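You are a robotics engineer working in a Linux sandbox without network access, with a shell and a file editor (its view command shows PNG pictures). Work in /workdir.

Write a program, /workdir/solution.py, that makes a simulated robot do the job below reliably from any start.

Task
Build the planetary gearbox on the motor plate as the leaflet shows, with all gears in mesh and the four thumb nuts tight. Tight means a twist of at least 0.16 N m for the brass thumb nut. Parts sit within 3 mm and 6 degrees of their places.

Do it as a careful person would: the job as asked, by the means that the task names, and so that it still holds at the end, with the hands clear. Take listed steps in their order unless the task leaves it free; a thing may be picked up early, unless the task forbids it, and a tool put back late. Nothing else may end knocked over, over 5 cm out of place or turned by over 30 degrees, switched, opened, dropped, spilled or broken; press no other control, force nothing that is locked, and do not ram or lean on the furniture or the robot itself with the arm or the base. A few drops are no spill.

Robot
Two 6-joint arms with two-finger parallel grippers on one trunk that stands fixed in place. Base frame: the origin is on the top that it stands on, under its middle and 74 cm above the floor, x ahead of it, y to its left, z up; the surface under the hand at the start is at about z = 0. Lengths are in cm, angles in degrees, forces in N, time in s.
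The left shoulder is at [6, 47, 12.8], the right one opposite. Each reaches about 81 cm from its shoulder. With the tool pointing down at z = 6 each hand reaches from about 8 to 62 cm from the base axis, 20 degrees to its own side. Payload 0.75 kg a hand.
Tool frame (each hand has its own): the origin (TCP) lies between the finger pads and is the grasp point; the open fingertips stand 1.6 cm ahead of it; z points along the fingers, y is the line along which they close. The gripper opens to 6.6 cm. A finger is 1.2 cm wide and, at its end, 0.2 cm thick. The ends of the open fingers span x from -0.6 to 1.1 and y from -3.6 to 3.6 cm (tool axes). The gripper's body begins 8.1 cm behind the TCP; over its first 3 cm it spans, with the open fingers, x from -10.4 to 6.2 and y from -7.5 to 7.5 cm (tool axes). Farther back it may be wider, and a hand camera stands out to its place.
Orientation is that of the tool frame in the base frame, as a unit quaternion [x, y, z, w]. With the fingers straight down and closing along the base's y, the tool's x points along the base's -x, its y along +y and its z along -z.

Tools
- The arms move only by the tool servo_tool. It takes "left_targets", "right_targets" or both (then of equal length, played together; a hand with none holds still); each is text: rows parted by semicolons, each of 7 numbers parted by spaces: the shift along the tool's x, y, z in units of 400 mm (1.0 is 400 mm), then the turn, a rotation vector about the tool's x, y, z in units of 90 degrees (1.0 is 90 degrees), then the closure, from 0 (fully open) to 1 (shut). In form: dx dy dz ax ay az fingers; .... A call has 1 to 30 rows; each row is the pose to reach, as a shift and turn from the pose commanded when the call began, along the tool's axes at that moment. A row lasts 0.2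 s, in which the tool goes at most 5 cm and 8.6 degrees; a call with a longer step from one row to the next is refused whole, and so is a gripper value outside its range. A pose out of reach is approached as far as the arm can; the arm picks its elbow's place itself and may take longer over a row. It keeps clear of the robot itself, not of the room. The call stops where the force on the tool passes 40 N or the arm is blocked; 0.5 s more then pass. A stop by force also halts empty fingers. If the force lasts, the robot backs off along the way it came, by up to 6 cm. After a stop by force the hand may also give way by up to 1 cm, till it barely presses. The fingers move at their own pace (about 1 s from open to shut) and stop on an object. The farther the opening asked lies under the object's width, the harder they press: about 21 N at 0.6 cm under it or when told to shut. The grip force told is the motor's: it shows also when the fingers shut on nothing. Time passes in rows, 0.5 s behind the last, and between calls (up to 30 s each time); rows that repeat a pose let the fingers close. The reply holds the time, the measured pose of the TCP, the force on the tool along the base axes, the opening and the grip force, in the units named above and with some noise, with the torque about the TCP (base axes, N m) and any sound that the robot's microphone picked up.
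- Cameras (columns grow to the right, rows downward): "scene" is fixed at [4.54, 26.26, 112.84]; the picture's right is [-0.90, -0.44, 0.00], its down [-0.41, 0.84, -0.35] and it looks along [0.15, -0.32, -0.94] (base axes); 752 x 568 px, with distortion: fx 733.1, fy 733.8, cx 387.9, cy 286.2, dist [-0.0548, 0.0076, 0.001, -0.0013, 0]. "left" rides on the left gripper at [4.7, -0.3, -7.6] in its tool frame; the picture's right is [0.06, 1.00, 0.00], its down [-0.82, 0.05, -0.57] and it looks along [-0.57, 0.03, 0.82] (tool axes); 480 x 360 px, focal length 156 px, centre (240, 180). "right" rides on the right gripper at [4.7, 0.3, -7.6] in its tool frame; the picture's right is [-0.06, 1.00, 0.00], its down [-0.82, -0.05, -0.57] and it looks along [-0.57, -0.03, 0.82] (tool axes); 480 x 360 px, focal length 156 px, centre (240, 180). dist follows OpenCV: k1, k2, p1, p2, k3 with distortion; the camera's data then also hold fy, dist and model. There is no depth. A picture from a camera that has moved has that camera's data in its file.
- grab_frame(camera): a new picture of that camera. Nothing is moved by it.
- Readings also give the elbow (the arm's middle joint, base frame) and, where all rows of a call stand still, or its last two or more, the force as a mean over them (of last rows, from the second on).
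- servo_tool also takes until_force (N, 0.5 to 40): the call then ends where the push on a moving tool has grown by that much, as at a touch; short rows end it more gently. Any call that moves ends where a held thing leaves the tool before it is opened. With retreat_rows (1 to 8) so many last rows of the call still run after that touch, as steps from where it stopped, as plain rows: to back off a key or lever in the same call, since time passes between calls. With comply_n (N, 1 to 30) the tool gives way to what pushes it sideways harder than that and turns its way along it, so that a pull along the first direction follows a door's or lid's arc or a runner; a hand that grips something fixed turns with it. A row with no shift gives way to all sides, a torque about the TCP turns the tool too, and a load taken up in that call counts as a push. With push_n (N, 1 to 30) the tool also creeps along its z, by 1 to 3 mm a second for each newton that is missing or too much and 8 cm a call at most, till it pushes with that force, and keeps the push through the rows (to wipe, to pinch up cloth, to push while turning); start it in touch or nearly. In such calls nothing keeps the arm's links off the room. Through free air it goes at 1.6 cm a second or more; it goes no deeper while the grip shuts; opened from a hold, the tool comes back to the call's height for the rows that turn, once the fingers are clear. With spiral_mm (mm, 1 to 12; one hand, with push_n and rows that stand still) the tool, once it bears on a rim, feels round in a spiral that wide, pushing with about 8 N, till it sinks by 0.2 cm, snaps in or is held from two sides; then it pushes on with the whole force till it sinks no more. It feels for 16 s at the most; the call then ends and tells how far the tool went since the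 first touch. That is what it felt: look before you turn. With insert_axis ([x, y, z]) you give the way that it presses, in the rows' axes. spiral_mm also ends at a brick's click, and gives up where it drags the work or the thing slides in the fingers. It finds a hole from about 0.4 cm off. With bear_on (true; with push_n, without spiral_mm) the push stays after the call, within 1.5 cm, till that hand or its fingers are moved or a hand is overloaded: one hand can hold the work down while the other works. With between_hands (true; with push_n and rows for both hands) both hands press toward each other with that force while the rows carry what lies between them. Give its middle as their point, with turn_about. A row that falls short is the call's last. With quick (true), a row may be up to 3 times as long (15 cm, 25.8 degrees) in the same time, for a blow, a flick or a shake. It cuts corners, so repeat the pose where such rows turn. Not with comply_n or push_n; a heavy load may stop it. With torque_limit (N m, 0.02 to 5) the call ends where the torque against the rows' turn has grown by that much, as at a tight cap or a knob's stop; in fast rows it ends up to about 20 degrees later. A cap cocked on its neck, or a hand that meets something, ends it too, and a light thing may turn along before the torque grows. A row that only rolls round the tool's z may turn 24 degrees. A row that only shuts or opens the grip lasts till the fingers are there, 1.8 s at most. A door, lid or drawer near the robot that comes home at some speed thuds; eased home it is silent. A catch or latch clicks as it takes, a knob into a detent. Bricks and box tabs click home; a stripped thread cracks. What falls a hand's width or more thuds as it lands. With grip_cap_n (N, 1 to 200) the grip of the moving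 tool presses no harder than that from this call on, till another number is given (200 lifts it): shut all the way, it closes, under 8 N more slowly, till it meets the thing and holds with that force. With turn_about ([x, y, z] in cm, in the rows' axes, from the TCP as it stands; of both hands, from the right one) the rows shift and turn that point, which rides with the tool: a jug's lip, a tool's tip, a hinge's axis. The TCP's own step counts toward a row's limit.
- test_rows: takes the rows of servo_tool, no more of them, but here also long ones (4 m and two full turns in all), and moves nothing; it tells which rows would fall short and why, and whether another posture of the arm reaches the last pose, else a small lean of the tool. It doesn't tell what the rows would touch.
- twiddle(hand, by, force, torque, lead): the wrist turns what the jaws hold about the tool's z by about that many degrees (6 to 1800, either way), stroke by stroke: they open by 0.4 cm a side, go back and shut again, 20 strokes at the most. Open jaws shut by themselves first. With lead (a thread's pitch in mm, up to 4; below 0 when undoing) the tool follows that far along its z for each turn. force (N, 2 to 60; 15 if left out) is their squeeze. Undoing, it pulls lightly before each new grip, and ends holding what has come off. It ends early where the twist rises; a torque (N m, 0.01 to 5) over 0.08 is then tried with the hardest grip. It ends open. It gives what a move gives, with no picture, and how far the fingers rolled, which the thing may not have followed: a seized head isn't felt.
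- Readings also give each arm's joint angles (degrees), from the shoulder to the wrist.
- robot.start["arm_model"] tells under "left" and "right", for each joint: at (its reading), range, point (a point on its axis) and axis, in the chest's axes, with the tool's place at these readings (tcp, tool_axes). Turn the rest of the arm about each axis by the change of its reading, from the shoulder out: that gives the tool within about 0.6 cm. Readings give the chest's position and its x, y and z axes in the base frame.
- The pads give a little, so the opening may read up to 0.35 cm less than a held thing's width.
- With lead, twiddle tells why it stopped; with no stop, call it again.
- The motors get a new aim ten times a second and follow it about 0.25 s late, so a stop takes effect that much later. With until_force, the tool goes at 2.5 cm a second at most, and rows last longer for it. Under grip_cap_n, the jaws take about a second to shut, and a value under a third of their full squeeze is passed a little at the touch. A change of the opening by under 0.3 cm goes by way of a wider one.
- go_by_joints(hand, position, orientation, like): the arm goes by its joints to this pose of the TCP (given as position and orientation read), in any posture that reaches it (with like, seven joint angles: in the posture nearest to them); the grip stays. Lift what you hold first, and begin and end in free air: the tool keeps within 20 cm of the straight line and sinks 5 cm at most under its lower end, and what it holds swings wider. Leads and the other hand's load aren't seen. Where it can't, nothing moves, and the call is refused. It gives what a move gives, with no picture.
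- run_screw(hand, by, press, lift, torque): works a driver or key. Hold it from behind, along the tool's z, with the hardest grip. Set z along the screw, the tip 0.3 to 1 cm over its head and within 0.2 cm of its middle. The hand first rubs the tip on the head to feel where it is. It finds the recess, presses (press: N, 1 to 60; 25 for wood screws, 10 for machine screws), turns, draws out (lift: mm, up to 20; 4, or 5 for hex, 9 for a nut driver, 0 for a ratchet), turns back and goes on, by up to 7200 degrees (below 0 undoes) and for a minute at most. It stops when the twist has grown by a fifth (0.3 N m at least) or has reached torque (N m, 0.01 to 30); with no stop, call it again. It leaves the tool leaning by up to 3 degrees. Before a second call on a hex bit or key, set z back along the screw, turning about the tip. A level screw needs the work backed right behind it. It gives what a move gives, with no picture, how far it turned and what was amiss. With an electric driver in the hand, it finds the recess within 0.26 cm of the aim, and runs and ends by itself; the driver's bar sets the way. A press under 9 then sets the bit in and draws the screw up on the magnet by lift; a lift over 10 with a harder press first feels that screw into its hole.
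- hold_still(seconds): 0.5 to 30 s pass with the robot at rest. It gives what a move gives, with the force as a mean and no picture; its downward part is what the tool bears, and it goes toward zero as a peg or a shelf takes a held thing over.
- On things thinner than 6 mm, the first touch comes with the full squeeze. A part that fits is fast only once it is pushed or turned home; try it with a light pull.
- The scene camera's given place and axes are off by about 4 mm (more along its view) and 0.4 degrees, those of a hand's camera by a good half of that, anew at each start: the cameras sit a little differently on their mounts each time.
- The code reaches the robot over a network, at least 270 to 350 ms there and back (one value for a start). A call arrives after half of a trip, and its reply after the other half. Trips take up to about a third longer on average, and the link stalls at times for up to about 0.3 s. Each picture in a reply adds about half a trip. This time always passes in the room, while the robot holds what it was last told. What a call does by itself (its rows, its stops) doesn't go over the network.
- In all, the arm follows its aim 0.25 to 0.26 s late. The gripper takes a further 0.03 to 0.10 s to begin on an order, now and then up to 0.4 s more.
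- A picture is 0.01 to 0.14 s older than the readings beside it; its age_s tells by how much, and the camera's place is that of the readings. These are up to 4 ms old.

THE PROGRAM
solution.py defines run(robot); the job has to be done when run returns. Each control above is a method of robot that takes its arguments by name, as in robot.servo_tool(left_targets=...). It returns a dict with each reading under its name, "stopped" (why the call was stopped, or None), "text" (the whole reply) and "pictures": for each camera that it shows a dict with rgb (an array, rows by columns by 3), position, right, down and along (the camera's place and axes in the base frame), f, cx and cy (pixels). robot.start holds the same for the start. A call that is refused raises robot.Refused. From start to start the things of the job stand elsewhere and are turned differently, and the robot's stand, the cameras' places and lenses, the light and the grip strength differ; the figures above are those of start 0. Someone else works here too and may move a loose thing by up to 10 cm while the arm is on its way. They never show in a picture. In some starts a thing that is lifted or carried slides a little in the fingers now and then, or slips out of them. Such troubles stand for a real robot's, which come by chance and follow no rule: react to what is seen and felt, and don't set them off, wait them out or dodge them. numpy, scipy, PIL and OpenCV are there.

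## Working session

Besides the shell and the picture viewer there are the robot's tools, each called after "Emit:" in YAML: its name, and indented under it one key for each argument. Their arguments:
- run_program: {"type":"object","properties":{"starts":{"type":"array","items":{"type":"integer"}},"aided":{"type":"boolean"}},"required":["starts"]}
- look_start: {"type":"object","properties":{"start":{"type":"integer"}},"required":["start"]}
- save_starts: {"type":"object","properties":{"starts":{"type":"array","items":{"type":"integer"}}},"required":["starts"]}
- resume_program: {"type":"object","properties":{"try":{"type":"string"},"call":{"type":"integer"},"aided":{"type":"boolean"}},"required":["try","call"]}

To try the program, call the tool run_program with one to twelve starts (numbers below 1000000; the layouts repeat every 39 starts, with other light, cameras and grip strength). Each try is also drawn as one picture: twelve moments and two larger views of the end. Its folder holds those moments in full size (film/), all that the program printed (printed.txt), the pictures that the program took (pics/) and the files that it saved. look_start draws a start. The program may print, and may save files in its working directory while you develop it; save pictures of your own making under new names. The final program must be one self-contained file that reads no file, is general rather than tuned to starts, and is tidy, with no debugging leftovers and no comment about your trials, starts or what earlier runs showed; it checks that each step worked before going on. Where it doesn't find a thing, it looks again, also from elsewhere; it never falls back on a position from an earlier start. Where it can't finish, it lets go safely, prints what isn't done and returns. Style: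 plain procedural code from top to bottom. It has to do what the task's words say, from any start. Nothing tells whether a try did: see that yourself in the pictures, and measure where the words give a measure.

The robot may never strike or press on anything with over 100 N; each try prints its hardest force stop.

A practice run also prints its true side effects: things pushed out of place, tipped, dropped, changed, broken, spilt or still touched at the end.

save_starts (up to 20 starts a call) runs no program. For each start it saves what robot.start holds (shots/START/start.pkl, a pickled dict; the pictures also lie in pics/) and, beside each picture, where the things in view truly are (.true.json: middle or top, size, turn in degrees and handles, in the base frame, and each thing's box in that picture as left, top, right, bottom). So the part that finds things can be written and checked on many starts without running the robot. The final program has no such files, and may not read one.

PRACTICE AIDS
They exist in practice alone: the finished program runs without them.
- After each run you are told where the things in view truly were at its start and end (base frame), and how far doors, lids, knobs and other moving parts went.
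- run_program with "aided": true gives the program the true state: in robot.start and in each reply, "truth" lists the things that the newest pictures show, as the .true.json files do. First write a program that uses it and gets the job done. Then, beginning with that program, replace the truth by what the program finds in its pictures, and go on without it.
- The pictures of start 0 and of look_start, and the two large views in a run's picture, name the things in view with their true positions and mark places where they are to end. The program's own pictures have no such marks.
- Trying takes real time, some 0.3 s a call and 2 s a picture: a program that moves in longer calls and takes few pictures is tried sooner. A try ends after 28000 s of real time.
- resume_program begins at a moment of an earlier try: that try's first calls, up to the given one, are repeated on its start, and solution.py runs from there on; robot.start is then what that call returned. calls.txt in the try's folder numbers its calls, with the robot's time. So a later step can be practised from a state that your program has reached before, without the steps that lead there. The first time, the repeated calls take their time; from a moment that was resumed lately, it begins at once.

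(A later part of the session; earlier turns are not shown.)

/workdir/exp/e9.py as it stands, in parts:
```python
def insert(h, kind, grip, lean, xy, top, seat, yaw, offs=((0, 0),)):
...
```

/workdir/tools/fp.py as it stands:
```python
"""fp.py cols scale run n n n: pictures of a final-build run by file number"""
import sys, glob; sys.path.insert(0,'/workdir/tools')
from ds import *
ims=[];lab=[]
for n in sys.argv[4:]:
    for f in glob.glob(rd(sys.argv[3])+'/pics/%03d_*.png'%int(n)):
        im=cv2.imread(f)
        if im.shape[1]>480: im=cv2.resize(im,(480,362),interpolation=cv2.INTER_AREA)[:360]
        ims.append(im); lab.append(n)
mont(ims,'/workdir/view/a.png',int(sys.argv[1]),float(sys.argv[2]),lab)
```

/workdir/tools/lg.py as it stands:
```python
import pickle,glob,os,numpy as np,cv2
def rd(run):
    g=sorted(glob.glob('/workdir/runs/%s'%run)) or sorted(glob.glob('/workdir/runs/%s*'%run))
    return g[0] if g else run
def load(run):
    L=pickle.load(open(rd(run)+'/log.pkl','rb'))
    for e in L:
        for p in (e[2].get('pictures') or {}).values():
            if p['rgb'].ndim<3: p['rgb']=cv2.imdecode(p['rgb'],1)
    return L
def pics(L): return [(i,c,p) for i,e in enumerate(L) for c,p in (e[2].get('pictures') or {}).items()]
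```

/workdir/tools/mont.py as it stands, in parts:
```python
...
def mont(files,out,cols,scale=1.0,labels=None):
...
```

```bash
cd /workdir && cat src/h_job.py
```

```text
# ---------------------------------------------------------------- taking parts up and putting them down

def carry_to(hand, frame, far=False):
    """Brings the held part to a pose; False if it is no longer held, or if a long way is blocked."""
    goal = within_reach(hand, frame @ invert(ARM[hand]['held']['grip']))
    if far:
        return travel(hand, goal) and holds(hand)
    glide(hand, goal)
    return holds(hand)


def away_from_foot(hand):
    """A step that takes the tool out from the arm's foot, if it is close to it."""
    heading, distance = stance(hand, tool_now(hand))[:2]
    return polar(np.clip(FOOT_RADIUS + 4.5 - distance, 0, 1.5), heading)


def rise(hand, height):
    """Raises the fingertips to this height."""
    tool = tool_now(hand)
    glide(hand, within_reach(hand, shifted(tool, UP * max(height + TIP - tool[2, 3], 0) + away_from_foot(hand))), 1.5)


def let_go(hand, height):
    """Opens the fingers a little, easing the tips off the part if they catch on it, and raises them."""
    arm = ARM[hand]
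    opening = max(arm['width'], PARTS[arm['held']['kind']]['grip'][2]) + 0.8
    set_opening(hand, opening)
    for _ in range(3):
        if arm['width'] < opening - 0.25:
            say('   CAUGHT', arm['width'])
            set_opening(hand, 0)
            glide(hand, shifted(tool_now(hand), UP * 0.2))
            set_opening(hand, opening)
    arm['held'] = None
    rise(hand, height)


def take_hold(hand, move, frame):
    """Shuts the fingers on a part that has this pose; False if they don't hold it."""
    set_opening(hand, 0)
    grip = invert(tool_now(hand)) @ frame
    grip[1, 3] = invert(move['hold'])[1, 3]
    ARM[hand]['held'] = {'kind': move['part']['kind'], 'grip': grip, 'taken': grip, 'tilt': move.get('tilt', 0),
                         'widths': move.get('widths', width_of(move['part']) + np.array([-0.45, 0.35]))}
    return holds(hand)


def study_held(hand):
    """Looks how the part sits in the fingers, and turns a gear's frame so that its x points at a tooth."""
    view, held = look(hand), ARM[hand]['held']
    fit_held(hand, view)
    if held['kind'] in ('planet', 'ring'):
        turn = pose(rot_z(tooth_turn(view, view['tool'] @ held['grip'], held['kind'])), 0)
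        held.update(grip=held['grip'] @ turn, taken=held['taken'] @ turn)


def locate(view, part, place, close):
    """Where a picture shows a listed part that is near this place, or None. Notes it if the part has fallen over."""
    kind, tilt = part['kind'], part['tilt'] or None
    fallen = kind in LOOKS and not tilt and fallen_pose(view, kind, place * [1, 1, close, 1])
    if fallen:
        say('   FALLEN', fallen[0] / DEG, fallen[1])
        part.update(tilt=fallen[0], place=fallen[1][:3] * [1, 1, 0], turn=fallen[1][3], tried=[], doubts=0)
        return None
    turns = np.arange(0, 90, 4) if kind == 'brace' else [0, -15, 15] if tilt else [0]
    if tilt or JOB['dazzled'][view['name']]:
        spread = 0.08
    else:
        spread = 0.2 if close else 0.25 if view['name'] in JOB['placers'] else 0.6
    start = best_match(view, kind, place, 0.5 if close else 1.5, np.array(turns) * DEG, tilt)
    prior = place * [1, 1, not tilt, 1]
    fit, level = (fit_part(view, kind, start, prior, [1, 1, height], tilt=tilt) for height in (spread, 0.05))
    say('   locate', fit['x'][:3], round(fit['x'][3] / DEG, 1), round(fit['share'], 2), int(fit['seen'].sum()), len(fit['seen']), 'by', fit['x'][:3] - place[:3])
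    frame = resting(kind, fit['x'], part['tilt'])
    least = 0.4 if close else 0.74 if suspect(view, kind, frame) else 0.56 - 0.04 * min(part['doubts'], 2)
    if fit['share'] > least and fit['seen'].mean() > 0.3:
        return (fit if fit['share'] > min(0.75, level['share'] + 0.1) else level)['x']
    part.update(tilt=0, evidence=FAINT, weight=0, arms=0, doubts=part['doubts'] + (not tilt))
    part['blind sides'].append(view['tool'][:3, 1])
    JOB['lost'].append(kind)
    return None


def straddle(hand, move, place):
    """Brings the open fingers round a part; gives its pose, or None if it isn't seen between them."""
    part = move['part']
    frame = resting(part['kind'], place, part['tilt'])
    for _ in range(3):
        if not glide(hand, frame @ move['hold']) and away_from_foot(hand).any():
            glide(hand, shifted(frame @ move['hold'], away_from_foot(hand)))
            glide(hand, frame @ move['hold'], 0.3)
        place = locate(look(hand), part, place, True)
        if place is None:
            return None
        frame = resting(part['kind'], place, part['tilt'])
        miss = abs((invert(tool_now(hand)) @ frame @ move['hold'])[:3, 3])
        if (miss < [0.2, 0.3, 0.22]).all():
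            break
    say('   miss', miss)
    return frame if (miss < 0.65).all() else None


def pick(hand, move):
    """Takes a part from the table; False if it isn't there as listed or isn't held."""
    part = move['part']
    kind, listed = part['kind'], np.r_[part['place'], move['turn']]
    part['tried'].append(move['key'])
    want_opening(hand, width_of(part) + OPEN_BY)
    above = resting(kind, listed, part['tilt']) @ move['hold'] @ pose(np.eye(3), -UP * HOVER)
    if not travel(hand, within_reach(hand, above)):
        return False
    view = look(hand)
    place = locate(view, part, listed, False)
    note_parts(view)
    if place is None:
        say('   NOT THERE')
        return False
    part['place'] = place[:3] * [1, 1, 0]
    if np.linalg.norm(part['place'] - listed[:3]) > 1.2:
        return False
    frame = straddle(hand, move, place)
    if frame is None:
        say('   NOT THERE close')
        rise(hand, HOVER + 1)
        note_parts(look(hand))
        return False
    if take_hold(hand, move, frame):
        glide(hand, shifted(tool_now(hand), UP * 2.5 + away_from_foot(hand)))
    if not holds(hand):
        say('   NOT HELD', ARM[hand]['width'])
        let_go(hand, HOVER + 1)
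        return False
    JOB['parts'] = [other for other in JOB['parts'] if other is not part]
    if not part['tilt']:
        study_held(hand)
    return True


def put_down(hand, spots=(), relays=0):
    """Sets the held part on the first of these spots, or of the bare ones, that suits its grip; lists it there."""
    held = ARM[hand]['held']
    kind = held['kind']
    spots = [*spots, *free_spots(kind, [hand], tool_now(hand)[:3, 3])]
    for limit, spot in [(limit, spot) for limit in (8, 40) for spot in spots]:
        frames = [resting(kind, np.r_[spot, turn], held['tilt']) for turn in TURNS]
        tools = [frame @ invert(held['grip']) for frame in frames]
        costs = crowding(kind, spot, tools, ARM[hand]['width']) + [strain(hand, tool) for tool in tools]
        best = costs.argmin()
        frame = frames[best]
        say('   put', spot, round(costs.min(), 1))
        if holds(hand) and costs[best] < limit and carry_to(hand, shifted(frame, UP * HOVER), True):
            if carry_to(hand, shifted(frame, UP * 0.6)):
                carry_to(hand, shifted(frame, -UP * 0.3))
            place = apply(tool_now(hand) @ held['grip'], UP * PARTS[kind]['height'] / 2)
            let_go(hand, HOVER + 1)
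            JOB['parts'].append(dict(loose_part(kind, place, 20, 1e-3, np.exp(4j * TURNS[best])), relays=relays))
        if not holds(hand):
            return


# ---------------------------------------------------------------- fitting parts on the plate

CLEAR_OF_PINS = PLATE_TOP + PIN_TOP + 1
THREAD_PITCH, STROKE_END = 0.125, 160 * DEG
SNUG, TIGHT = 0.13, 0.16  # N m


def see_plate(hand):
    """Takes a picture, and notes the plate's pose as this arm now finds it."""
    view, held = look(hand), ARM[hand]['held']
    bare = dict(view, image=view['image'].copy())
    bare['image'][cv2.dilate(np.uint8(mask_of(view, 'ring') > 0), np.ones((5, 5))) > 0] = np.nan
    if held and held['kind'] != 'ring':
        rim = np.concatenate([circle(radius + 0.2, z, 16)[:, :3] for radius, z in PARTS[held['kind']]['profile']])
        cover(bare, camera_mount(hand), apply(held['grip'], rim))
    fit = fit_plate(bare, invert(plate_frame()) @ view['camera'], (7, 4, 2, 2), np.r_[[0.5 * DEG] * 3, [0.25] * 3])
    say('   plate', fit['x'] * [57, 57, 57, 1, 1, 1], fit['sides'], round(fit['share'], 2), int(fit['seen'].sum()))
    ARM[hand]['plate'] = view['camera'] @ invert(fit['camera'])
    return dict(view, camera=fit['camera'])


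def meshing_turn(kind, index, turn, phase):
    """The turn near this one at which a gear's teeth fall between those already there, plus a share of a tooth."""
    toward = (index + 0.5) * np.pi / 2
    if kind == 'planet':
        wanted = toward + np.pi - (np.pi - (toward - JOB['sun turn']) * 12) / 18
    elif kind == 'ring':
        wanted = toward + (toward - JOB['sun turn']) * 12 / 48
    else:
        return turn
    pitch = 2 * np.pi / PARTS[kind]['teeth']
    return turn + wrap(wanted - turn, pitch) + phase * pitch


def over_seat(hand, move, height):
    """The pose of a part that stands over its seat, this high above the plate."""
    kind, index = move['part']['kind'], move['index']
    turn = meshing_turn(kind, index, move['end turn'] - JOB['plate'][2], move.get('phase', 0))
    return ARM[hand]['plate'] @ standing(np.r_[seat_of(kind, index)[:2], height, turn])


def held_place(hand, move):
    """How far the held part's foot is off its seat's axis along the plate's x and y, and how high above the plate."""
    foot = (invert(ARM[hand]['plate']) @ tool_now(hand) @ ARM[hand]['held']['grip'])[:3, 3]
    return foot - seat_of(move['part']['kind'], move['index']) * [1, 1, 0]


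def stir_down(hand, move, height, stir, lead=0):
    """Stirs the held part down to a height, aiming beside its seat by lead; True if it gets there."""
    held = ARM[hand]['held']
    wiggle = {'planet': 2.5, 'ring': 1, 'brace': 1}.get(held['kind'], 0) * DEG
    work_in(hand, held['grip'][:3, 3], over_seat(hand, move, height)[:3, 3] + lead, stir, wiggle)
    say('   worked', held_place(hand, move), round(height, 2), force(hand))
    return held_place(hand, move)[2] < height + 0.2


def enter(hand, move):
    """Works the held part onto its pin, or its teeth between the others; False if it won't go or is lost."""
    kind, lead = move['part']['kind'], np.zeros(3)
    entry, stops = PARTS[kind]['entry'], ARM[hand]['stops']
    for attempt, move['phase'] in enumerate((0, 0, 0.25, -0.25, 0.5, 0)):
        if not carry_to(hand, over_seat(hand, move, entry + 1)) or ARM[hand]['stops'] > stops + 1:
            return False
        fit_held(hand, see_plate(hand))
        say('   above', held_place(hand, move), tru(kind, over_seat(hand, move, 0)))
        sunk = stir_down(hand, move, entry - 0.5, 0.25 + 0.04 * attempt, lead)
        if kind == 'nut':
            sunk = np.hypot(*held_place(hand, move)[:2]) < 0.22
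        elif sunk and entry == PIN_TOP:
            stir_down(hand, move, entry - 1.2, 0.15)
            x, y, height = held_place(hand, move)
            sunk = height < entry - 0.8 and np.hypot(x, y) < 0.3
        if sunk:
            return holds(hand)
        lead = np.clip(lead - 0.6 * held_place(hand, move), -0.3, 0.3) * [1, 1, 0]
    return False


def rock_down(hand, move):
    """Lowers the ring while turning it to and fro by more than a tooth, so that every planet finds a gap."""
    shares, grip = np.linspace(0, 1, 41)[1:], ARM[hand]['held']['grip']
    frames = [over_seat(hand, move, max(0.8 - 1.4 * share, -0.1)) @ pose(rot_z(10 * DEG * np.sin(4 * np.pi * share)), 0)
              for share in shares]
    follow(hand, [joints_for(hand, frame @ invert(grip)) for frame in frames])


def press_home(hand, move):
    """Lowers a part that has gone in to its seat, stirring where it sticks; True if the arm feels it there."""
    seat = PARTS[move['part']['kind']]['seat']
    if move['part']['kind'] == 'ring':
        rock_down(hand, move)
    carry_to(hand, over_seat(hand, move, seat - 0.2))
    for stir in (0.15, 0.25, 0):
        if not holds(hand):
            break
        see_plate(hand)
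        x, y, height = held_place(hand, move)
        say('   down', held_place(hand, move), force(hand), tru(move['part']['kind'], over_seat(hand, move, 0)))
        if height < seat + 0.25 and np.hypot(x, y) < 0.5:
            return True
        if stir:
            stir_down(hand, move, seat - 0.3, stir)
    return False


def tighten(hand):
    """Twists the held nut on in small steps until it resists well; gives the twist that was read twice."""
    twists = [0, 0]
    for _ in range(9):
        if twists[-2] < TIGHT + 0.09 and not roll(hand, ARM[hand]['q'][5] + 6 * DEG, 3 * DEG):
            twists = sorted(twists + [ARM[hand]['twist']])
    say('   twists', np.array(twists[2:]))
    return twists[-2]


def screw_down(hand, move):
    """Runs the nut down stroke by stroke. True when it has come the whole way and, gripped anew, is found tight."""
    arm, nut = ARM[hand], PARTS['nut']
    trim, snug = np.zeros(6), False
    for _ in range(20):
        start = arm['q'][5]
        if snug and tighten(hand) > TIGHT + 0.05:
            return move['turns'] > 4.5
        snug = not snug and 'torque' in (roll(hand, STROKE_END, 12 * DEG, torque_limit=SNUG) or '')
        move['turns'] = move.get('turns', 0) + (arm['q'][5] - start) / (2 * np.pi)
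        say('   stroke', round(move['turns'], 2), snug, held_place(hand, move), arm['width'], 'tz %.2f' % arm['twist'])
        height = max(PIN_TOP - move['turns'] * THREAD_PITCH, nut['seat'])
        aim = joints_for(hand, over_seat(hand, move, height + nut['grip'][0] + TIP) @ pose(facing(0), 0))
        want_opening(hand, nut['grip'][2] + 0.85)
        rest_at(hand, aim + trim)
        roll(hand, 0 if snug else -STROKE_END, 23 * DEG)
        trim += 0.3 * (aim - arm['q'])
        want_opening(hand, 0)
        rest_at(hand, aim + trim)
        if not holds(hand):
            break
    return False


def round_its_pin(view, seat):
    """Whether a dark spacer stands round the pin at this seat and leaves the near side of the planet's hub free."""
    x, y = view['camera'][:2, 3] - seat[:2]
    turns = np.arctan2(y, x) + np.linspace(-80, 80, 13) * DEG
    points = seat + np.array([polar(1.15, turns, 1.2), polar(0.56, turns, PARTS['spacer']['height'])])
    hub, wall = sample(view['image'], project(view, view['camera'], points)).mean(-1)
    return hub.min() - wall.min() > 0.28 * (hub.max() - wall.min())


def seat_gap(hand, move):
    """Looks at a part that has been let go; gives how far it stands over its seat, or None if that isn't seen."""
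    kind, view = move['part']['kind'], see_plate(hand)
    if kind in ('sun', 'planet'):
        JOB['sun turn'] = tooth_turn(view, pose(np.eye(3), seat_of('sun', 0)), 'sun')
    place = np.r_[seat_of(kind, move['index']), 45 * DEG]
    if kind == 'spacer':
        say('   seated', round_its_pin(view, place[:3]), tru(kind, over_seat(hand, move, 0)))
        return 0 if round_its_pin(view, place[:3]) else None
    fit = fit_part(view, kind, place, place, [0.05, 0.05, 0.5], (5, 3, 2, 1.5))
    say('   seated', fit['x'][:3] - place[:3], round(fit['share'], 2), tru(kind, over_seat(hand, move, 0)))
    return fit['x'][2] - place[2] if fit['share'] > (0.72 if kind == 'ring' else 0.55) else None


def fit_on(hand, move):
    """Fits the held part and checks it; takes it again if it doesn't sit. False if it is lost or still in the hand."""
    arm, kind = ARM[hand], move['part']['kind']
    arm['plate'] = plate_frame()
    if not carry_to(hand, over_seat(hand, move, PIN_TOP + 2), True):
        return False
    fit_held(hand, see_plate(hand))
    if PARTS[kind]['entry'] < PIN_TOP:
        carry_to(hand, over_seat(hand, move, PIN_TOP + 1))
    for attempt in range(1 if kind == 'ring' else 3):
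        entered = holds(hand) and enter(hand, move)
        if holds(hand) and not entered:
            return False
        felt = entered and (screw_down if kind == 'nut' else press_home)(hand, move)
        height = held_place(hand, move)[2] if holds(hand) else PARTS[kind]['seat'] + 0.4 * (kind == 'nut')
        let_go(hand, CLEAR_OF_PINS)
        gap = seat_gap(hand, move)
        if gap is None and felt and (kind in ('planet', 'nut') or attempt == 2):
            return True
        if gap is not None and (gap < 0.65 if felt else gap < 0.45 and kind != 'nut'):
            return True
        say('   RETRY', kind, felt, gap, height)
        know_command(hand)
        frame = over_seat(hand, move, height if gap is None else PARTS[kind]['seat'] + gap)
        glide(hand, frame @ move['hold'])
        if not take_hold(hand, move, frame):
            return False
        study_held(hand)
    return False


# ---------------------------------------------------------------- the job

def count_left(kind):
    """How many parts of a kind are not fitted yet."""
    return PARTS[kind]['count'] - sum(done == kind for done, _ in JOB['built'])


def count_loose(kind):
    """How many parts of a kind are listed without doubt."""
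    return sum(part['evidence'] > SURE and not part['doubts'] for part in candidates(kind))


def look_round(kind, near, wanted):
    """Looks from over a place until so many loose parts of a kind are known; False if they aren't."""
    hand = min(HANDS, key=lambda one: np.hypot(*(near - ARM[one]['shoulder'])[:2]) - 12 * (one == JOB['busy']))
    heading, distance = stance(hand, pose(facing(0), near))[:2]
    for yaw in (0, 100, -100):
        if count_loose(kind) < wanted:
            take_turn(hand)
            want_opening(hand, FULL_OPENING)
            travel(hand, within_reach(hand, stance_pose(hand, [heading, max(distance, 19), 25, yaw * DEG, 5 * DEG])))
            note_parts(look(hand))
            say('   look round', yaw, count_loose(kind), wanted)
    return count_loose(kind) >= wanted


def look_everywhere():
    JOB['surveys'] += 1
    for view in survey((0, 50, -50)[JOB['surveys'] % 3]):
        note_parts(dict(view, camera=shifted(view['camera'], JOB['scene shift'] * (view['name'] == 'scene'))))


def empty_hand(hand, spots=(), relays=0):
    """Sets down what the hand still holds, and looks for it if it has slipped out."""
    if holds(hand):
        say('ASIDE' if not len(spots) else '   relay')
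        put_down(hand, spots, relays)
    if ARM[hand]['held'] and not holds(hand):
        kind, place = ARM[hand]['held']['kind'], tool_now(hand)[:3, 3]
        say('LOST', kind, place, ARM[hand]['width'])
        JOB['lost'].append(kind)
        let_go(hand, CLEAR_OF_PINS)
        found = look_round(kind, place, count_loose(kind) + 1)
        if kind in LOOKS and np.hypot(*(place - JOB['plate'])[:2]) < 18:
            JOB['fell near plate'], JOB['plate searches'] = True, 0 if found else 3
        say('   ', [(t['centre'], t['tilt']) for t in JOB['robot'].truth if t['name'] == NAMES[kind]])


def take_off_plate(kind):
    """Looks over the gearbox from all round for a part that has fallen onto it, and sets it on the table."""
    hand, views = min(JOB['placers'], key=lambda one: np.hypot(*(JOB['plate'] - ARM[one]['shoulder'])[:2])), []
    take_turn(hand)
    want_opening(hand, FULL_OPENING)
    for yaw in (140, 70, 0, -70, -140):
        tool = plate_viewpoint(hand, 0, 16, yaw, 0)
        travel(hand, within_reach(hand, shifted(tool, 4 * tool[:3, 0] * [1, 1, 0])))
        views.append(see_plate(hand))
    score, middle, tilt, turn = stray_pose(views, kind)
    lie = about_middle(kind, middle, tilt, turn)
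    cost, hold, opening = stray_grasp(hand, kind, plate_frame() @ lie)
    say('STRAY', kind, round(score, 2), middle, round(tilt / DEG), round(cost, 1), round(opening, 1), [(np.round(t['centre'] - plate_frame()[:3, 3], 1), t['tilt']) for t in JOB['robot'].truth if t['name'] == NAMES[kind] and t['centre'][2] > 5])
    if score < LOOKS[kind]['stray'] or cost > 8:
        JOB['plate searches'] = 0
        return
    clear = lie @ hold @ pose(np.eye(3), -UP * (PIN_TOP + 1.5 - middle[2]))
    want_opening(hand, opening)
    if travel(hand, within_reach(hand, plate_frame() @ clear)):
        for _ in range(2):
            see_plate(hand)
            glide(hand, ARM[hand]['plate'] @ lie @ hold, 0.7)
        say('   miss', (invert(tool_now(hand)) @ ARM[hand]['plate'] @ lie @ hold)[:3, 3], force(hand))
        move = {'part': loose_part(kind, middle, 0, 0, 0), 'hold': hold, 'tilt': tilt, 'widths': (0.9, 6)}
        if take_hold(hand, move, ARM[hand]['plate'] @ lie):
            JOB['plate searches'] = 0
        else:
            set_opening(hand, opening)
            ARM[hand]['held'] = None
        say('   width', ARM[hand]['width'], holds(hand))
        glide(hand, within_reach(hand, ARM[hand]['plate'] @ clear), 0.7)
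        empty_hand(hand)


def make_move(move):
    """Takes a part onto the plate or to another spot, and looks for it if it isn't there."""
    part, hand = move['part'], move['key'][0]
    say('MOVE', part['kind'], part['place'][:2], hand, move['key'][1], move.get('index', move.get('spots')), round(move['cost'], 1), round(part['tilt'] / DEG), tru(part['kind'], pose(np.eye(3), part['place'])))
    take_turn(hand)
    if not pick(hand, move):
        look_round(part['kind'], part['place'], count_left(part['kind']))
    elif 'index' in move and fit_on(hand, move):
        JOB['built'].append((part['kind'], move['index']))
    else:
        JOB['misfits'] += 'index' in move and holds(hand)
        empty_hand(hand, move.get('spots', ()), part['relays'] + bool(move.get('spots')))


def fit_all(kind):
    """Gets all parts of a kind onto the plate; False if that can't be done."""
    JOB.update({'surveys': 0, 'misfits': 0, 'plate searches': 0, 'fell near plate': False})
    for _ in range(5 * PARTS[kind]['count'] + 12):
        if not count_left(kind) or JOB['misfits'] > 5 or any(holds(hand) for hand in HANDS):
            break
        map_table()
        move = choose_move(kind)
        if JOB['plate searches']:
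            JOB['plate searches'] -= 1
            take_off_plate(kind)
        elif move:
            make_move(move)
        elif JOB['surveys'] < 3:
            say('SURVEY')
            look_everywhere()
            JOB['plate searches'] = int(JOB['fell near plate'] and count_loose(kind) < count_left(kind))
        else:
            break
    return not count_left(kind)


def build():
    if not get_ready():
        print('The motor plate was not found.')
        return
    for kind in PARTS:
        if not fit_all(kind):
            return


def clear_hands():
    """Sets down whatever is still held, and draws the hands back."""
    for hand in HANDS:
        if holds(hand):
            put_down(hand)
    take_turn(None)


def run(robot):
    set_up(robot)
    for step in (build, clear_hands):
        try:
            step()
        except (robot.Refused, ValueError, cv2.error) as trouble:
            say(traceback.format_exc())
            print('The work had to stop:', trouble)
    left = ['%d %s' % (count_left(kind), kind) for kind in PARTS if count_left(kind)]
    print('Not fitted: ' + ', '.join(left) if left else 'The gearbox is built and its four nuts are tight.')
```

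```bash
cd /workdir && sed -n 318,345p runs/049_start170/calls.txt | tr '\n' ';'; echo; sed -n 148,172p runs/049_start174/calls.txt | tr '\n' ';'; echo; sed -n 566,590p runs/049_start174/calls.txt | tr '\n' ';'; rm -f view/a.png; python tools/fp.py 4 0.66 049_start170 $(seq 318 345)
```

```text
318 579.9 s servo_tool;319 580.3 s grab_frame;320 585.7 s servo_tool;321 588.2 s servo_tool;322 588.6 s grab_frame;323 591.8 s servo_tool;324 592.2 s grab_frame;325 594.4 s servo_tool;326 594.8 s grab_frame;327 596.4 s servo_tool;328 596.8 s grab_frame;329 598.9 s servo_tool;330 599.2 s grab_frame;331 601.9 s go_by_joints;332 607.0 s servo_tool;333 611.2 s servo_tool;334 611.6 s grab_frame;335 614.4 s servo_tool;336 614.8 s grab_frame;337 616.7 s servo_tool;338 617.0 s grab_frame;339 619.3 s servo_tool;340 620.9 s servo_tool;341 621.3 s grab_frame;342 625.7 s servo_tool;343 626.1 s grab_frame;344 627.6 s servo_tool;345 627.9 s grab_frame;
148 277.6 s servo_tool;149 277.9 s grab_frame;150 284.0 s servo_tool;151 285.5 s servo_tool;152 290.4 s servo_tool;153 293.4 s servo_tool;154 293.7 s grab_frame;155 296.2 s servo_tool;156 296.5 s grab_frame;157 298.7 s servo_tool;158 300.3 s servo_tool;159 300.6 s grab_frame;160 303.9 s servo_tool;161 304.9 s go_by_joints;162 309.7 s servo_tool;163 310.9 s servo_tool;164 313.0 s servo_tool;165 314.2 s servo_tool;166 316.0 s servo_tool;167 317.8 s servo_tool;168 320.5 s servo_tool;169 320.8 s grab_frame;170 323.3 s servo_tool;171 323.6 s grab_frame;172 325.8 s servo_tool;
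566 1118.5 s servo_tool;567 1119.9 s servo_tool;568 1121.5 s servo_tool;569 1121.9 s grab_frame;570 1123.5 s servo_tool;571 1125.0 s servo_tool;572 1126.5 s servo_tool;573 1126.8 s grab_frame;574 1129.3 s servo_tool;575 1131.0 s servo_tool;576 1131.2 s grab_frame;577 1132.4 s go_by_joints;578 1137.4 s servo_tool;579 1141.2 s servo_tool;580 1143.0 s servo_tool;581 1144.2 s servo_tool;582 1145.8 s servo_tool;583 1147.6 s servo_tool;584 1152.9 s servo_tool;585 1155.3 s servo_tool;586 1160.1 s servo_tool;587 1161.5 s servo_tool;588 1161.8 s grab_frame;589 1164.8 s servo_tool;590 1165.1 s grab_frame;
```

View /workdir/view/a.png

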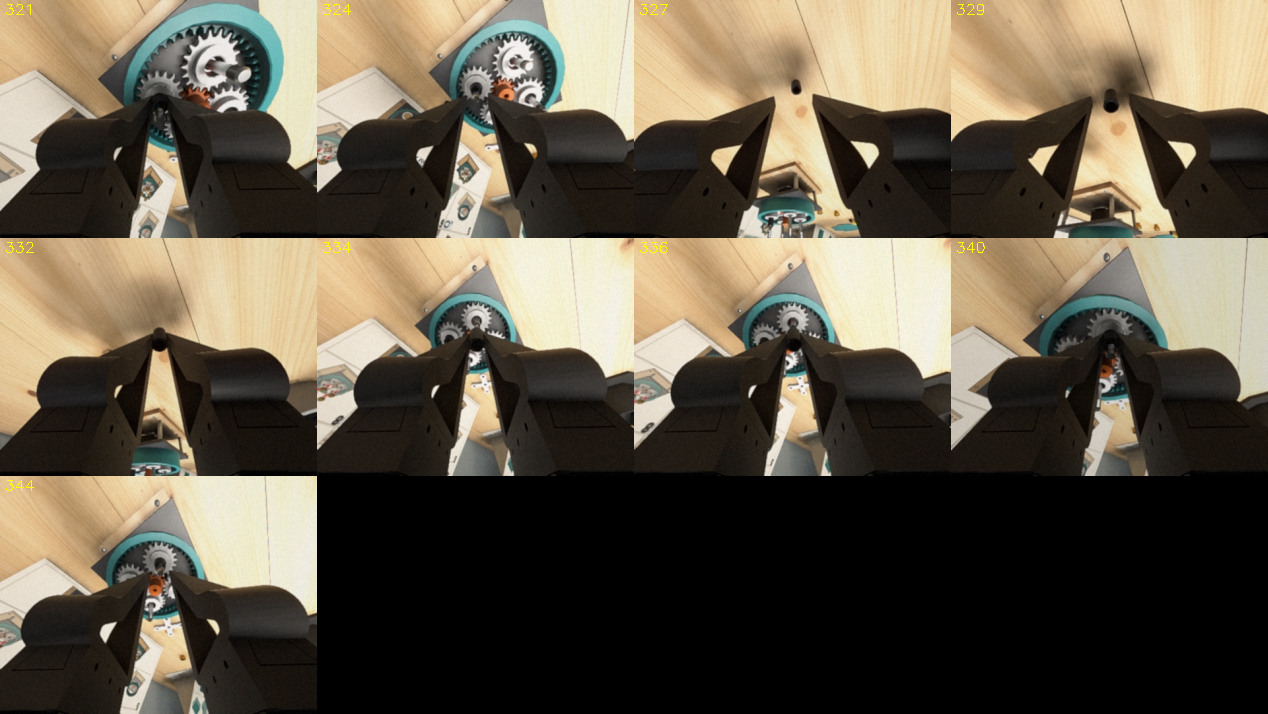

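```bash
cd /workdir && cat > tools/cp.py <<'E'
"""cp.py cols scale run first last: pictures of a final-build run by call number"""
import sys, glob; sys.path.insert(0,'/workdir/tools')
from ds import *
d=rd(sys.argv[3]); calls=[int(l.split()[0]) for l in open(d+'/calls.txt') if 'grab_frame' in l]
fs=sorted(f for f in glob.glob(d+'/pics/*.png') if '/000_' not in f)
print(len(calls),len(fs))
ims=[];lab=[]
for c,f in zip(calls,fs):
    if int(sys.argv[4])<=c<=int(sys.argv[5]):
        im=cv2.imread(f)
        if im.shape[1]>480: im=cv2.resize(im,(480,362),interpolation=cv2.INTER_AREA)[:360]
        ims.append(im); lab.append('%d %s'%(c,f.split('/')[-1][:-4]))
mont(ims,'/workdir/view/a.png',int(sys.argv[1]),float(sys.argv[2]),lab)
E
rm -f view/a.png; python tools/cp.py 4 0.66 049_start170 296 336
```

```text
181 181
```

View /workdir/view/a.png

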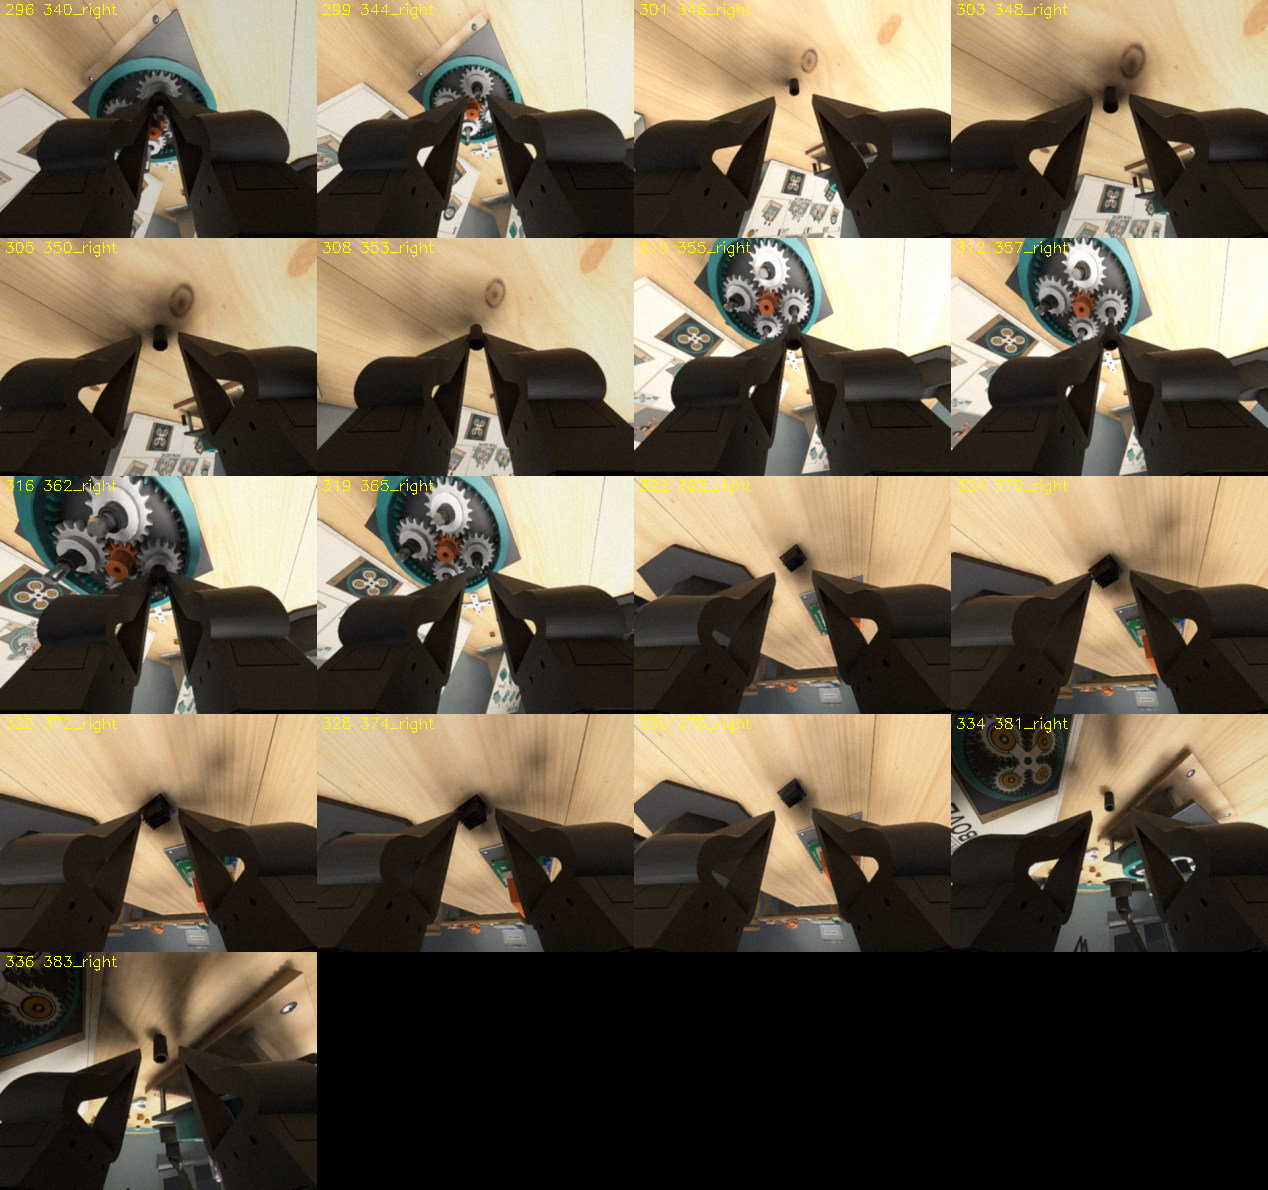

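```bash
cd /workdir && cat src/d_parts.py
```

```text
# ---------------------------------------------------------------- the parts' outlines

# A part in any pose. tint: how its surroundings differ from it in colour; top and foot: the circles on its faces;
# fallen and stray: how well its outline has to fit before it counts as fallen over, or as lying on the gearbox.
SEAL = [(0.912, -REDDER), (0.6, REDDER)]
LOOKS = {
    'sun': dict(tint=np.array([-0.7, 0.3, 0.7]), top=[(0.26, LIGHTER)], foot=[(0.26, LIGHTER)],
                fallen=1.15, stray=0.35),
    'bearing': dict(tint=ANY, top=SEAL, foot=SEAL, fallen=1.15, stray=0.37),
    'planet': dict(tint=np.array([0.7, 0, -1]), top=[(0.75, LIGHTER), (1.48, ANY)], foot=[(1.12, LIGHTER)] * 2,
                   fallen=1.3, stray=0.35),
    'spacer': dict(tint=LIGHTER, top=[], foot=[], fallen=1.75, stray=0.39),
    'nut': dict(tint=BRASS, top=[(0.41, LIGHTER)], foot=[(0.45, LIGHTER), (0.8, ANY)], fallen=1.0, stray=0.29)}


def cylinder(camera, radius, low, high, count, weights):
    """The silhouette of a cylinder round the z axis: a half of each rim and its two sides."""
    distance, bearing, edges = np.hypot(*camera[:2, 3]), np.arctan2(camera[1, 3], camera[0, 3]), []
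    for z, end in ((high, 1), (low, -1)):
        rim, over = circle(radius, z, count, weights), np.sign(camera[2, 3] - z)
        rim[:, 3:6] *= over
        edges.append(rim[(rim[:, :2] @ camera[:2, 3] > radius ** 2) != (over == end)])
    if distance > 1.5 * radius:
        half, count = np.arccos(radius / distance), int(np.clip((high - low) * 6, 6, 12))
        edges += [line(polar(radius, bearing + half, low), polar(radius, bearing + half, high), count, weights),
                  line(polar(radius, bearing - half, high), polar(radius, bearing - half, low), count, weights)]
    return np.concatenate(edges)


def part_edges(kind, camera):
    """The edges of a part that stands at the origin, as this camera sees them."""
    top = PARTS[kind]['height']
    if kind == 'sun':
        edges = [circle(0.26, top - 0.1, 16, [1, 0, 0]), circle(0.94, top, 40)]
    elif kind == 'bearing':
        edges = [circle(0.912, top, 40, -REDDER), circle(0.6, top, 24, REDDER)]
    elif kind == 'planet':
        edges = [circle(0.75, top, 40, [0, 0, 1]), circle(1.48, top, 40)]
    elif kind == 'spacer':
        edges = [cylinder(camera, 0.65, 0, top, 32, LIGHTER), circle(0.46, top, 16, LIGHTER)]
        edges[0][edges[0][:, 2] == top, 6:] = ANY  # its glossy rim may be lighter than a shadow behind it
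    elif kind == 'nut':
        edges = [cylinder(camera, 1.16, 0.72, top, 32, weights) for weights in (BRASS, ANY)] + [circle(0.41, top, 32)]
    elif kind == 'ring':
        edges = [circle(7.17, top, 120, REDDER)]
    else:
        arm = np.concatenate([circle(1.04, top, 24, centre=[ORBIT, 0, 0])[np.r_[0:9, 16:24]],
                              circle(0.42, top, 12, [0, 0, 1], [ORBIT, 0, 0]),
                              line([1.2, -0.8, top], [2.7, -0.8, top], 5), line([2.7, 0.8, top], [1.2, 0.8, top], 5)])
        edges = [np.c_[arm[:, :3] @ rot_z(angle).T, arm[:, 3:6] @ rot_z(angle).T, arm[:, 6:]]
                 for angle in np.arange(4) * np.pi / 2]
    return np.concatenate(edges)


def outline_edges(kind, camera):
    """The silhouette and the nearer face of a part at the origin, as a camera on any side of it sees them."""
    part, looks, edges = PARTS[kind], LOOKS[kind], []
    discs = [(min(one[0], other[0]), one[1], other[1]) for one, other in zip(part['profile'], part['profile'][1:])]
    teeth_show = 'teeth' in part and abs(camera[2, 3]) > 0.7 * np.hypot(*camera[:2, 3])
    for disc in discs[int(teeth_show):]:
        outline = cylinder(camera, disc[0] - 0.02, *disc[1:], int(min(disc[0], 1.2) * 40), looks['tint'])
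        rays = camera[:3, 3] - outline[:, :3]
        rays /= np.linalg.norm(rays, axis=1, keepdims=True)
        x, y, z = np.moveaxis(outline[:, None, :3] + np.linspace(-3, 3, 61)[:, None] * rays[:, None], -1, 0)
        clear = np.ones(len(outline), bool)
        for radius, low, high in set(discs) - {disc}:
            clear &= ~((np.hypot(x, y) < radius) & (z > low) & (z < high)).any(1)
        edges.append(outline[clear])
    for z, end, face in ((part['height'], 1, looks['top']), (0, -1, looks['foot'])):
        if (camera[2, 3] - z) * end > 0.25 * np.hypot(*camera[:2, 3]):
            edges += [circle(radius, z, 20, weights * end) for radius, weights in face]
    return np.concatenate(edges)


def standing(x):
    """The pose of an upright part from its x, y, z and turn."""
    return pose(rot_z(x[3]), x[:3])


def resting(kind, x, tilt):
    """The pose of a part that rests with its middle over x, y on the height z, and its top tilted toward its turn."""
    lowest = min(z * np.cos(tilt) - radius * abs(np.sin(tilt)) for radius, z in PARTS[kind]['profile'])
    return standing(x) @ pose(rot_y(tilt), [-np.sin(tilt) * PARTS[kind]['height'] / 2, 0, -lowest])


def edge_scores(view, frame, edges, shifts):
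    """How well a part's edges lie on the picture's, for each of these shifts of its pose."""
    camera = invert(frame) @ view['camera']
    normals = edge_normals(view, camera, edges)[1][:, None]
    pixels = project(view, camera, edges[:, None, :3] + shifts @ frame[:3, :3])
    right, left = (sample(view['image'], pixels + side * normals) for side in (0.8, -0.8))
    return np.nan_to_num(np.tanh(contrast(right - left, edges) * shade_gain((right + left) / 2) / 40)).mean(0)


def best_match(view, kind, place, reach, turns, tilt=None):
    """Slides and turns a part's edges, or with a tilt its outline, over the picture; gives where they fit best."""
    steps, best = np.arange(-reach, reach + 1e-6, 0.08), (-1, place)
    shifts = grid(steps, steps, [0])
    for turn in turns:
        frame = resting(kind, place + [0, 0, 0, turn], tilt or 0)
        edges = (part_edges if tilt is None else outline_edges)(kind, invert(frame) @ view['camera'])
        scores = edge_scores(view, frame, edges[::2], shifts)
        best = max(best, (scores.max(), place + np.r_[shifts[scores.argmax()], turn]), key=lambda one: one[0])
    return best[1]


def fit_part(view, kind, place, prior, spread, reaches=(3, 2, 1.5), tilt=None):
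    spread = np.r_[spread, 0.2 if kind == 'brace' or np.sin(tilt or 0) > 0.1 else 1e-4]
    edges = part_edges if tilt is None else outline_edges
    return fit_edges([view], lambda x: [invert(resting(kind, x, tilt or 0)) @ view['camera']],
                     lambda camera: edges(kind, camera), place, spread, reaches, prior=prior)


def fit_held(hand, view):
    """Corrects the held part's pose in the tool's frame; if it isn't as it was taken, tries how it may have slid."""
    held, mount = ARM[hand]['held'], camera_mount(hand)
    spread = np.r_[[1.5 * DEG] * 2, 3 * DEG if held['kind'] == 'brace' else 1e-4, 0.25, 0.1, 0.1]

    def fit_near(grip, x):
        fit = fit_edges([view], lambda y: [invert(grip @ twist(y)) @ mount],
                        lambda camera: part_edges(held['kind'], camera), x, spread, (5, 3, 2, 1.5), prior=np.zeros(6))
        return fit['share'], grip @ twist(fit['x'])

    share, grip = fit_near(held['taken'], untwist(invert(held['taken']) @ held['grip']))
    say('   held', untwist(invert(held['taken']) @ grip) * [57, 57, 57, 1, 1, 1], round(share, 2), ARM[hand]['width'])
    if share > 0.5:
        held['grip'] = grip
        return
    slides = [pose(rot_y(tilt * DEG), [x, 0, z + 1]) @ shifted(held['grip'], -UP)
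              for x in (-0.4, 0, 0.4) for z in (-0.5, 0, 0.5) for tilt in (-8, 0, 8)]
    share, grip = max((fit_near(slide, np.zeros(6)) for slide in slides), key=lambda fit: fit[0])
    if share > 0.72:
        say('   SLID', untwist(invert(held['taken']) @ grip) * [57, 57, 57, 1, 1, 1], round(share, 2))
        held['grip'] = held['taken'] = grip


def tooth_turn(view, frame, kind):
    """How far a gear's teeth are turned in this frame."""
    teeth, colour = PARTS[kind]['teeth'], {'sun': [1, 0, -1], 'planet': [0, 0, 1], 'ring': [-1, 1, 0]}[kind]
    angles = np.arange(teeth * 12) * np.pi / 6 / teeth
    points = apply(frame, polar(PARTS[kind]['pitch_radius'] + np.array([[-0.08], [0], [0.08]]), angles, TOOTH_TOP))
    values = (sample(view['image'], project(view, view['camera'], points)) @ colour).mean(0)
    values -= np.mean([np.roll(values, k) for k in range(-6, 6)], 0)
    return np.angle(np.nansum(values * np.exp(1j * teeth * angles))) / teeth
```

```bash
cd /workdir && awk '$1>=335 && $1<=760' runs/050_start170/trace.txt | grep -E "MOVE|NOT|SURVEY|locate|FALLEN|miss|!!" | cut -c1-170
```

```text
 337 MOVE spacer [45.24 -1.81] right (10, 0) 0 11.5 0 TRUE [44.9, -1.1] yaw -32.0 tilt 0 z 0.0
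 339    locate [45.52 -1.77 -0.42] 364.0 0.89 72 72 by [ 0.28  0.04 -0.42]
 341    locate [45.56 -1.79 -0.34] 364.0 0.67 72 72 by [ 0.04 -0.02  0.08]
 343    locate [45.4  -1.78 -0.15] 364.0 0.82 72 72 by [-0.22  0.01  0.25]
 345    locate [45.33 -1.8  -0.11] 364.0 0.38 72 72 by [-0.07 -0.02  0.05]
 345    NOT THERE close
 347 MOVE spacer [ 22.79 -44.59] right (10, 0) 0 1.4 0 TRUE [30.8, -2.7] yaw 83.0 tilt 0 z 7.1
 350    locate [ 23.44 -44.42   0.15] 248.2 0.49 72 72 by [0.65 0.17 0.15]
 350    NOT THERE
 357 SURVEY
 401 MOVE spacer [ 36.78 -66.85] right (-10, 0) 0 3.5 0 TRUE [36.1, -2.7] yaw 22.0 tilt 0 z 7.1
 403    locate [ 38.11 -68.5    0.03] -17.8 0.15 72 72 by [ 1.33 -1.64  0.03]
 403    NOT THERE
 410 MOVE spacer [32.34 49.34] left (0, 0) 0 2.1 0 TRUE [30.9, 2.7] yaw 175.0 tilt 0 z 7.1
 413    locate [33.38 48.42  0.03] 5.1 0.11 72 72 by [ 1.04 -0.92  0.03]
 413    NOT THERE
 420 MOVE spacer [ 24.2  -45.07] right (-10, 0) 0 5.0 0 TRUE [30.8, -2.7] yaw 83.0 tilt 0 z 7.1
 424    locate [ 23.28 -45.15  -0.17] 141.1 0.47 72 72 by [-0.92 -0.08 -0.17]
 424    NOT THERE
 432 MOVE spacer [ 22.7  -44.68] right (-10, 0) 0 5.6 0 TRUE [30.8, -2.7] yaw 83.0 tilt 0 z 7.1
 435    locate [ 22.36 -44.81  -0.17] 67.9 0.51 72 72 by [-0.34 -0.13 -0.17]
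 435    NOT THERE
 442 MOVE spacer [ 36.78 -66.85] right (10, 0) 0 7.6 0 TRUE [36.1, -2.7] yaw 22.0 tilt 0 z 7.1
 444    locate [ 36.78 -66.85   0.  ] 192.2 0.0 72 72 by [0. 0. 0.]
 444    NOT THERE
 452 MOVE spacer [45.3  -1.77] right (10, 0) 0 21.4 0 TRUE [44.9, -1.1] yaw -32.0 tilt 0 z 0.0
 455    locate [45.55 -1.75 -0.43] 364.0 0.88 72 72 by [ 0.25  0.02 -0.43]
 457    locate [45.48 -1.8  -0.26] 364.0 0.74 72 72 by [-0.07 -0.05  0.18]
 459    locate [45.43 -1.77 -0.15] 364.0 0.89 72 72 by [-0.16  0.02  0.24]
 461    locate [45.47 -1.82 -0.19] 364.0 0.33 72 72 by [ 0.03 -0.05 -0.05]
 461    NOT THERE close
 470 MOVE spacer [32.34 49.34] left (10, 0) 0 7.0 0 TRUE [30.9, 2.7] yaw 175.0 tilt 0 z 7.1
 473    locate [33.64 47.8   0.13] 95.1 0.17 72 72 by [ 1.3  -1.54  0.13]
 473    NOT THERE
 480 MOVE spacer [ 24.2  -45.07] right (10, 0) 0 21.8 0 TRUE [30.8, -2.7] yaw 83.0 tilt 0 z 7.1
 483    locate [ 22.77 -43.99   0.11] 351.1 0.46 72 72 by [-1.43  1.08  0.11]
 483    NOT THERE
 490 SURVEY
 534 MOVE spacer [ 22.8  -44.61] right (10, 0) 0 12.0 0 TRUE [30.8, -2.7] yaw 83.0 tilt 0 z 7.1
 536    locate [ 22.73 -44.01   0.03] 353.1 0.53 72 72 by [-0.07  0.6   0.03]
 536    NOT THERE
 543 MOVE spacer [32.34 49.34] left (-10, 0) 0 11.1 0 TRUE [30.9, 2.7] yaw 175.0 tilt 0 z 7.1
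 546    locate [33.57 48.19  0.1 ] 275.1 0.12 72 72 by [ 1.23 -1.14  0.1 ]
 546    NOT THERE
 553 MOVE spacer [ 36.78 -66.85] right (-10, 0) 0 15.2 0 TRUE [36.1, -2.7] yaw 22.0 tilt 0 z 7.1
 556    locate [ 38.03 -67.67   0.03] 12.2 0.1 72 72 by [ 1.25 -0.81  0.03]
 556    NOT THERE
 563 SURVEY
 607 MOVE spacer [ 23.26 -46.81] right (-10, 0) 0 8.3 0 TRUE [30.8, -2.7] yaw 83.0 tilt 0 z 7.1
 609    locate [ 22.42 -45.22  -0.19] 75.6 0.6 72 72 by [-0.84  1.59 -0.19]
 609    NOT THERE
 616 MOVE spacer [ 23.26 -46.81] right (10, 0) 0 13.7 0 TRUE [30.8, -2.7] yaw 83.0 tilt 0 z 7.1
 618    locate [ 22.09 -45.33  -0.02] 255.6 0.28 72 72 by [-1.17  1.48 -0.02]
 618    NOT THERE
 625 MOVE spacer [32.34 49.34] left (0, 0) 0 17.1 0 TRUE [30.9, 2.7] yaw 175.0 tilt 0 z 7.1
 629    locate [33.79 48.66 -0.16] 170.1 0.11 72 72 by [ 1.45 -0.68 -0.16]
 629    NOT THERE
 637 MOVE spacer [ 22.81 -44.6 ] right (0, 0) [array([18., -3.,  0.])] 17.7 0 TRUE [30.8, -2.7] yaw 83.0 tilt 0 z 7.1
 641    locate [ 23.56 -45.54   0.01] 143.1 0.58 72 72 by [ 0.74 -0.94  0.01]
 641    NOT THERE
 649 MOVE spacer [ 36.78 -66.85] right (10, 0) 0 19.6 0 TRUE [36.1, -2.7] yaw 22.0 tilt 0 z 7.1
 652    locate [ 36.78 -66.85   0.  ] 177.2 0.0 72 72 by [0. 0. 0.]
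 652    NOT THERE
 660 MOVE spacer [ 23.26 -46.81] right (-10, 0) 0 20.6 0 TRUE [30.8, -2.7] yaw 83.0 tilt 0 z 7.1
 663    locate [ 22.4  -45.19  -0.19] 75.6 0.57 72 72 by [-0.85  1.62 -0.19]
 663    NOT THERE
 670 MOVE spacer [45.31 -1.7 ] left (30, 0) [array([24., 15.,  0.])] 25.9 0 TRUE [44.9, -1.1] yaw -32.0 tilt 0 z 0.0
 674    locate [45.22 -1.86 -0.26] 259.1 0.89 72 72 by [-0.09 -0.17 -0.26]
 676    locate [45.22 -1.79 -0.18] 259.1 0.86 72 72 by [0.01 0.08 0.08]
 676    miss [0.14 0.07 0.22]
 684 MOVE spacer [24.06 14.96] left (0, 0) 0 0.1 0 TRUE [23.4, 15.3] yaw 9.0 tilt 0 z 0.0
 686    locate [23.95 14.97 -0.26] -60.6 1.0 72 72 by [-0.1   0.01 -0.26]
 688    locate [23.93 14.99 -0.22] -60.6 0.89 72 72 by [-0.03  0.02  0.04]
 688    miss [0.05 0.12 0.18]
 702 MOVE brace [41.36 17.28] left (0, 0) 0 0.3 0 TRUE [40.8, 17.9] yaw -110.0 tilt 0 z 0.0
 704    locate [41.37 17.49 -0.05] 248.1 0.97 154 156 by [ 0.01  0.21 -0.05]
 706    locate [41.36 17.49 -0.08] 248.0 0.92 144 156 by [-0.01 -0.   -0.03]
 706    miss [0.03 0.05 0.14]
 720 MOVE nut [46.86 38.05] left (0, 0) 1 0.0 0 TRUE [46.1, 38.7] yaw 128.0 tilt 0 z 0.0
 722    locate [46.75 38.26  0.18] -12.4 0.99 120 120 by [-0.1   0.21  0.18]
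 724    locate [46.78 38.26  0.  ] -12.4 0.93 120 120 by [ 0.02  0.   -0.18]
 724    miss [0.04 0.03 0.01]
```

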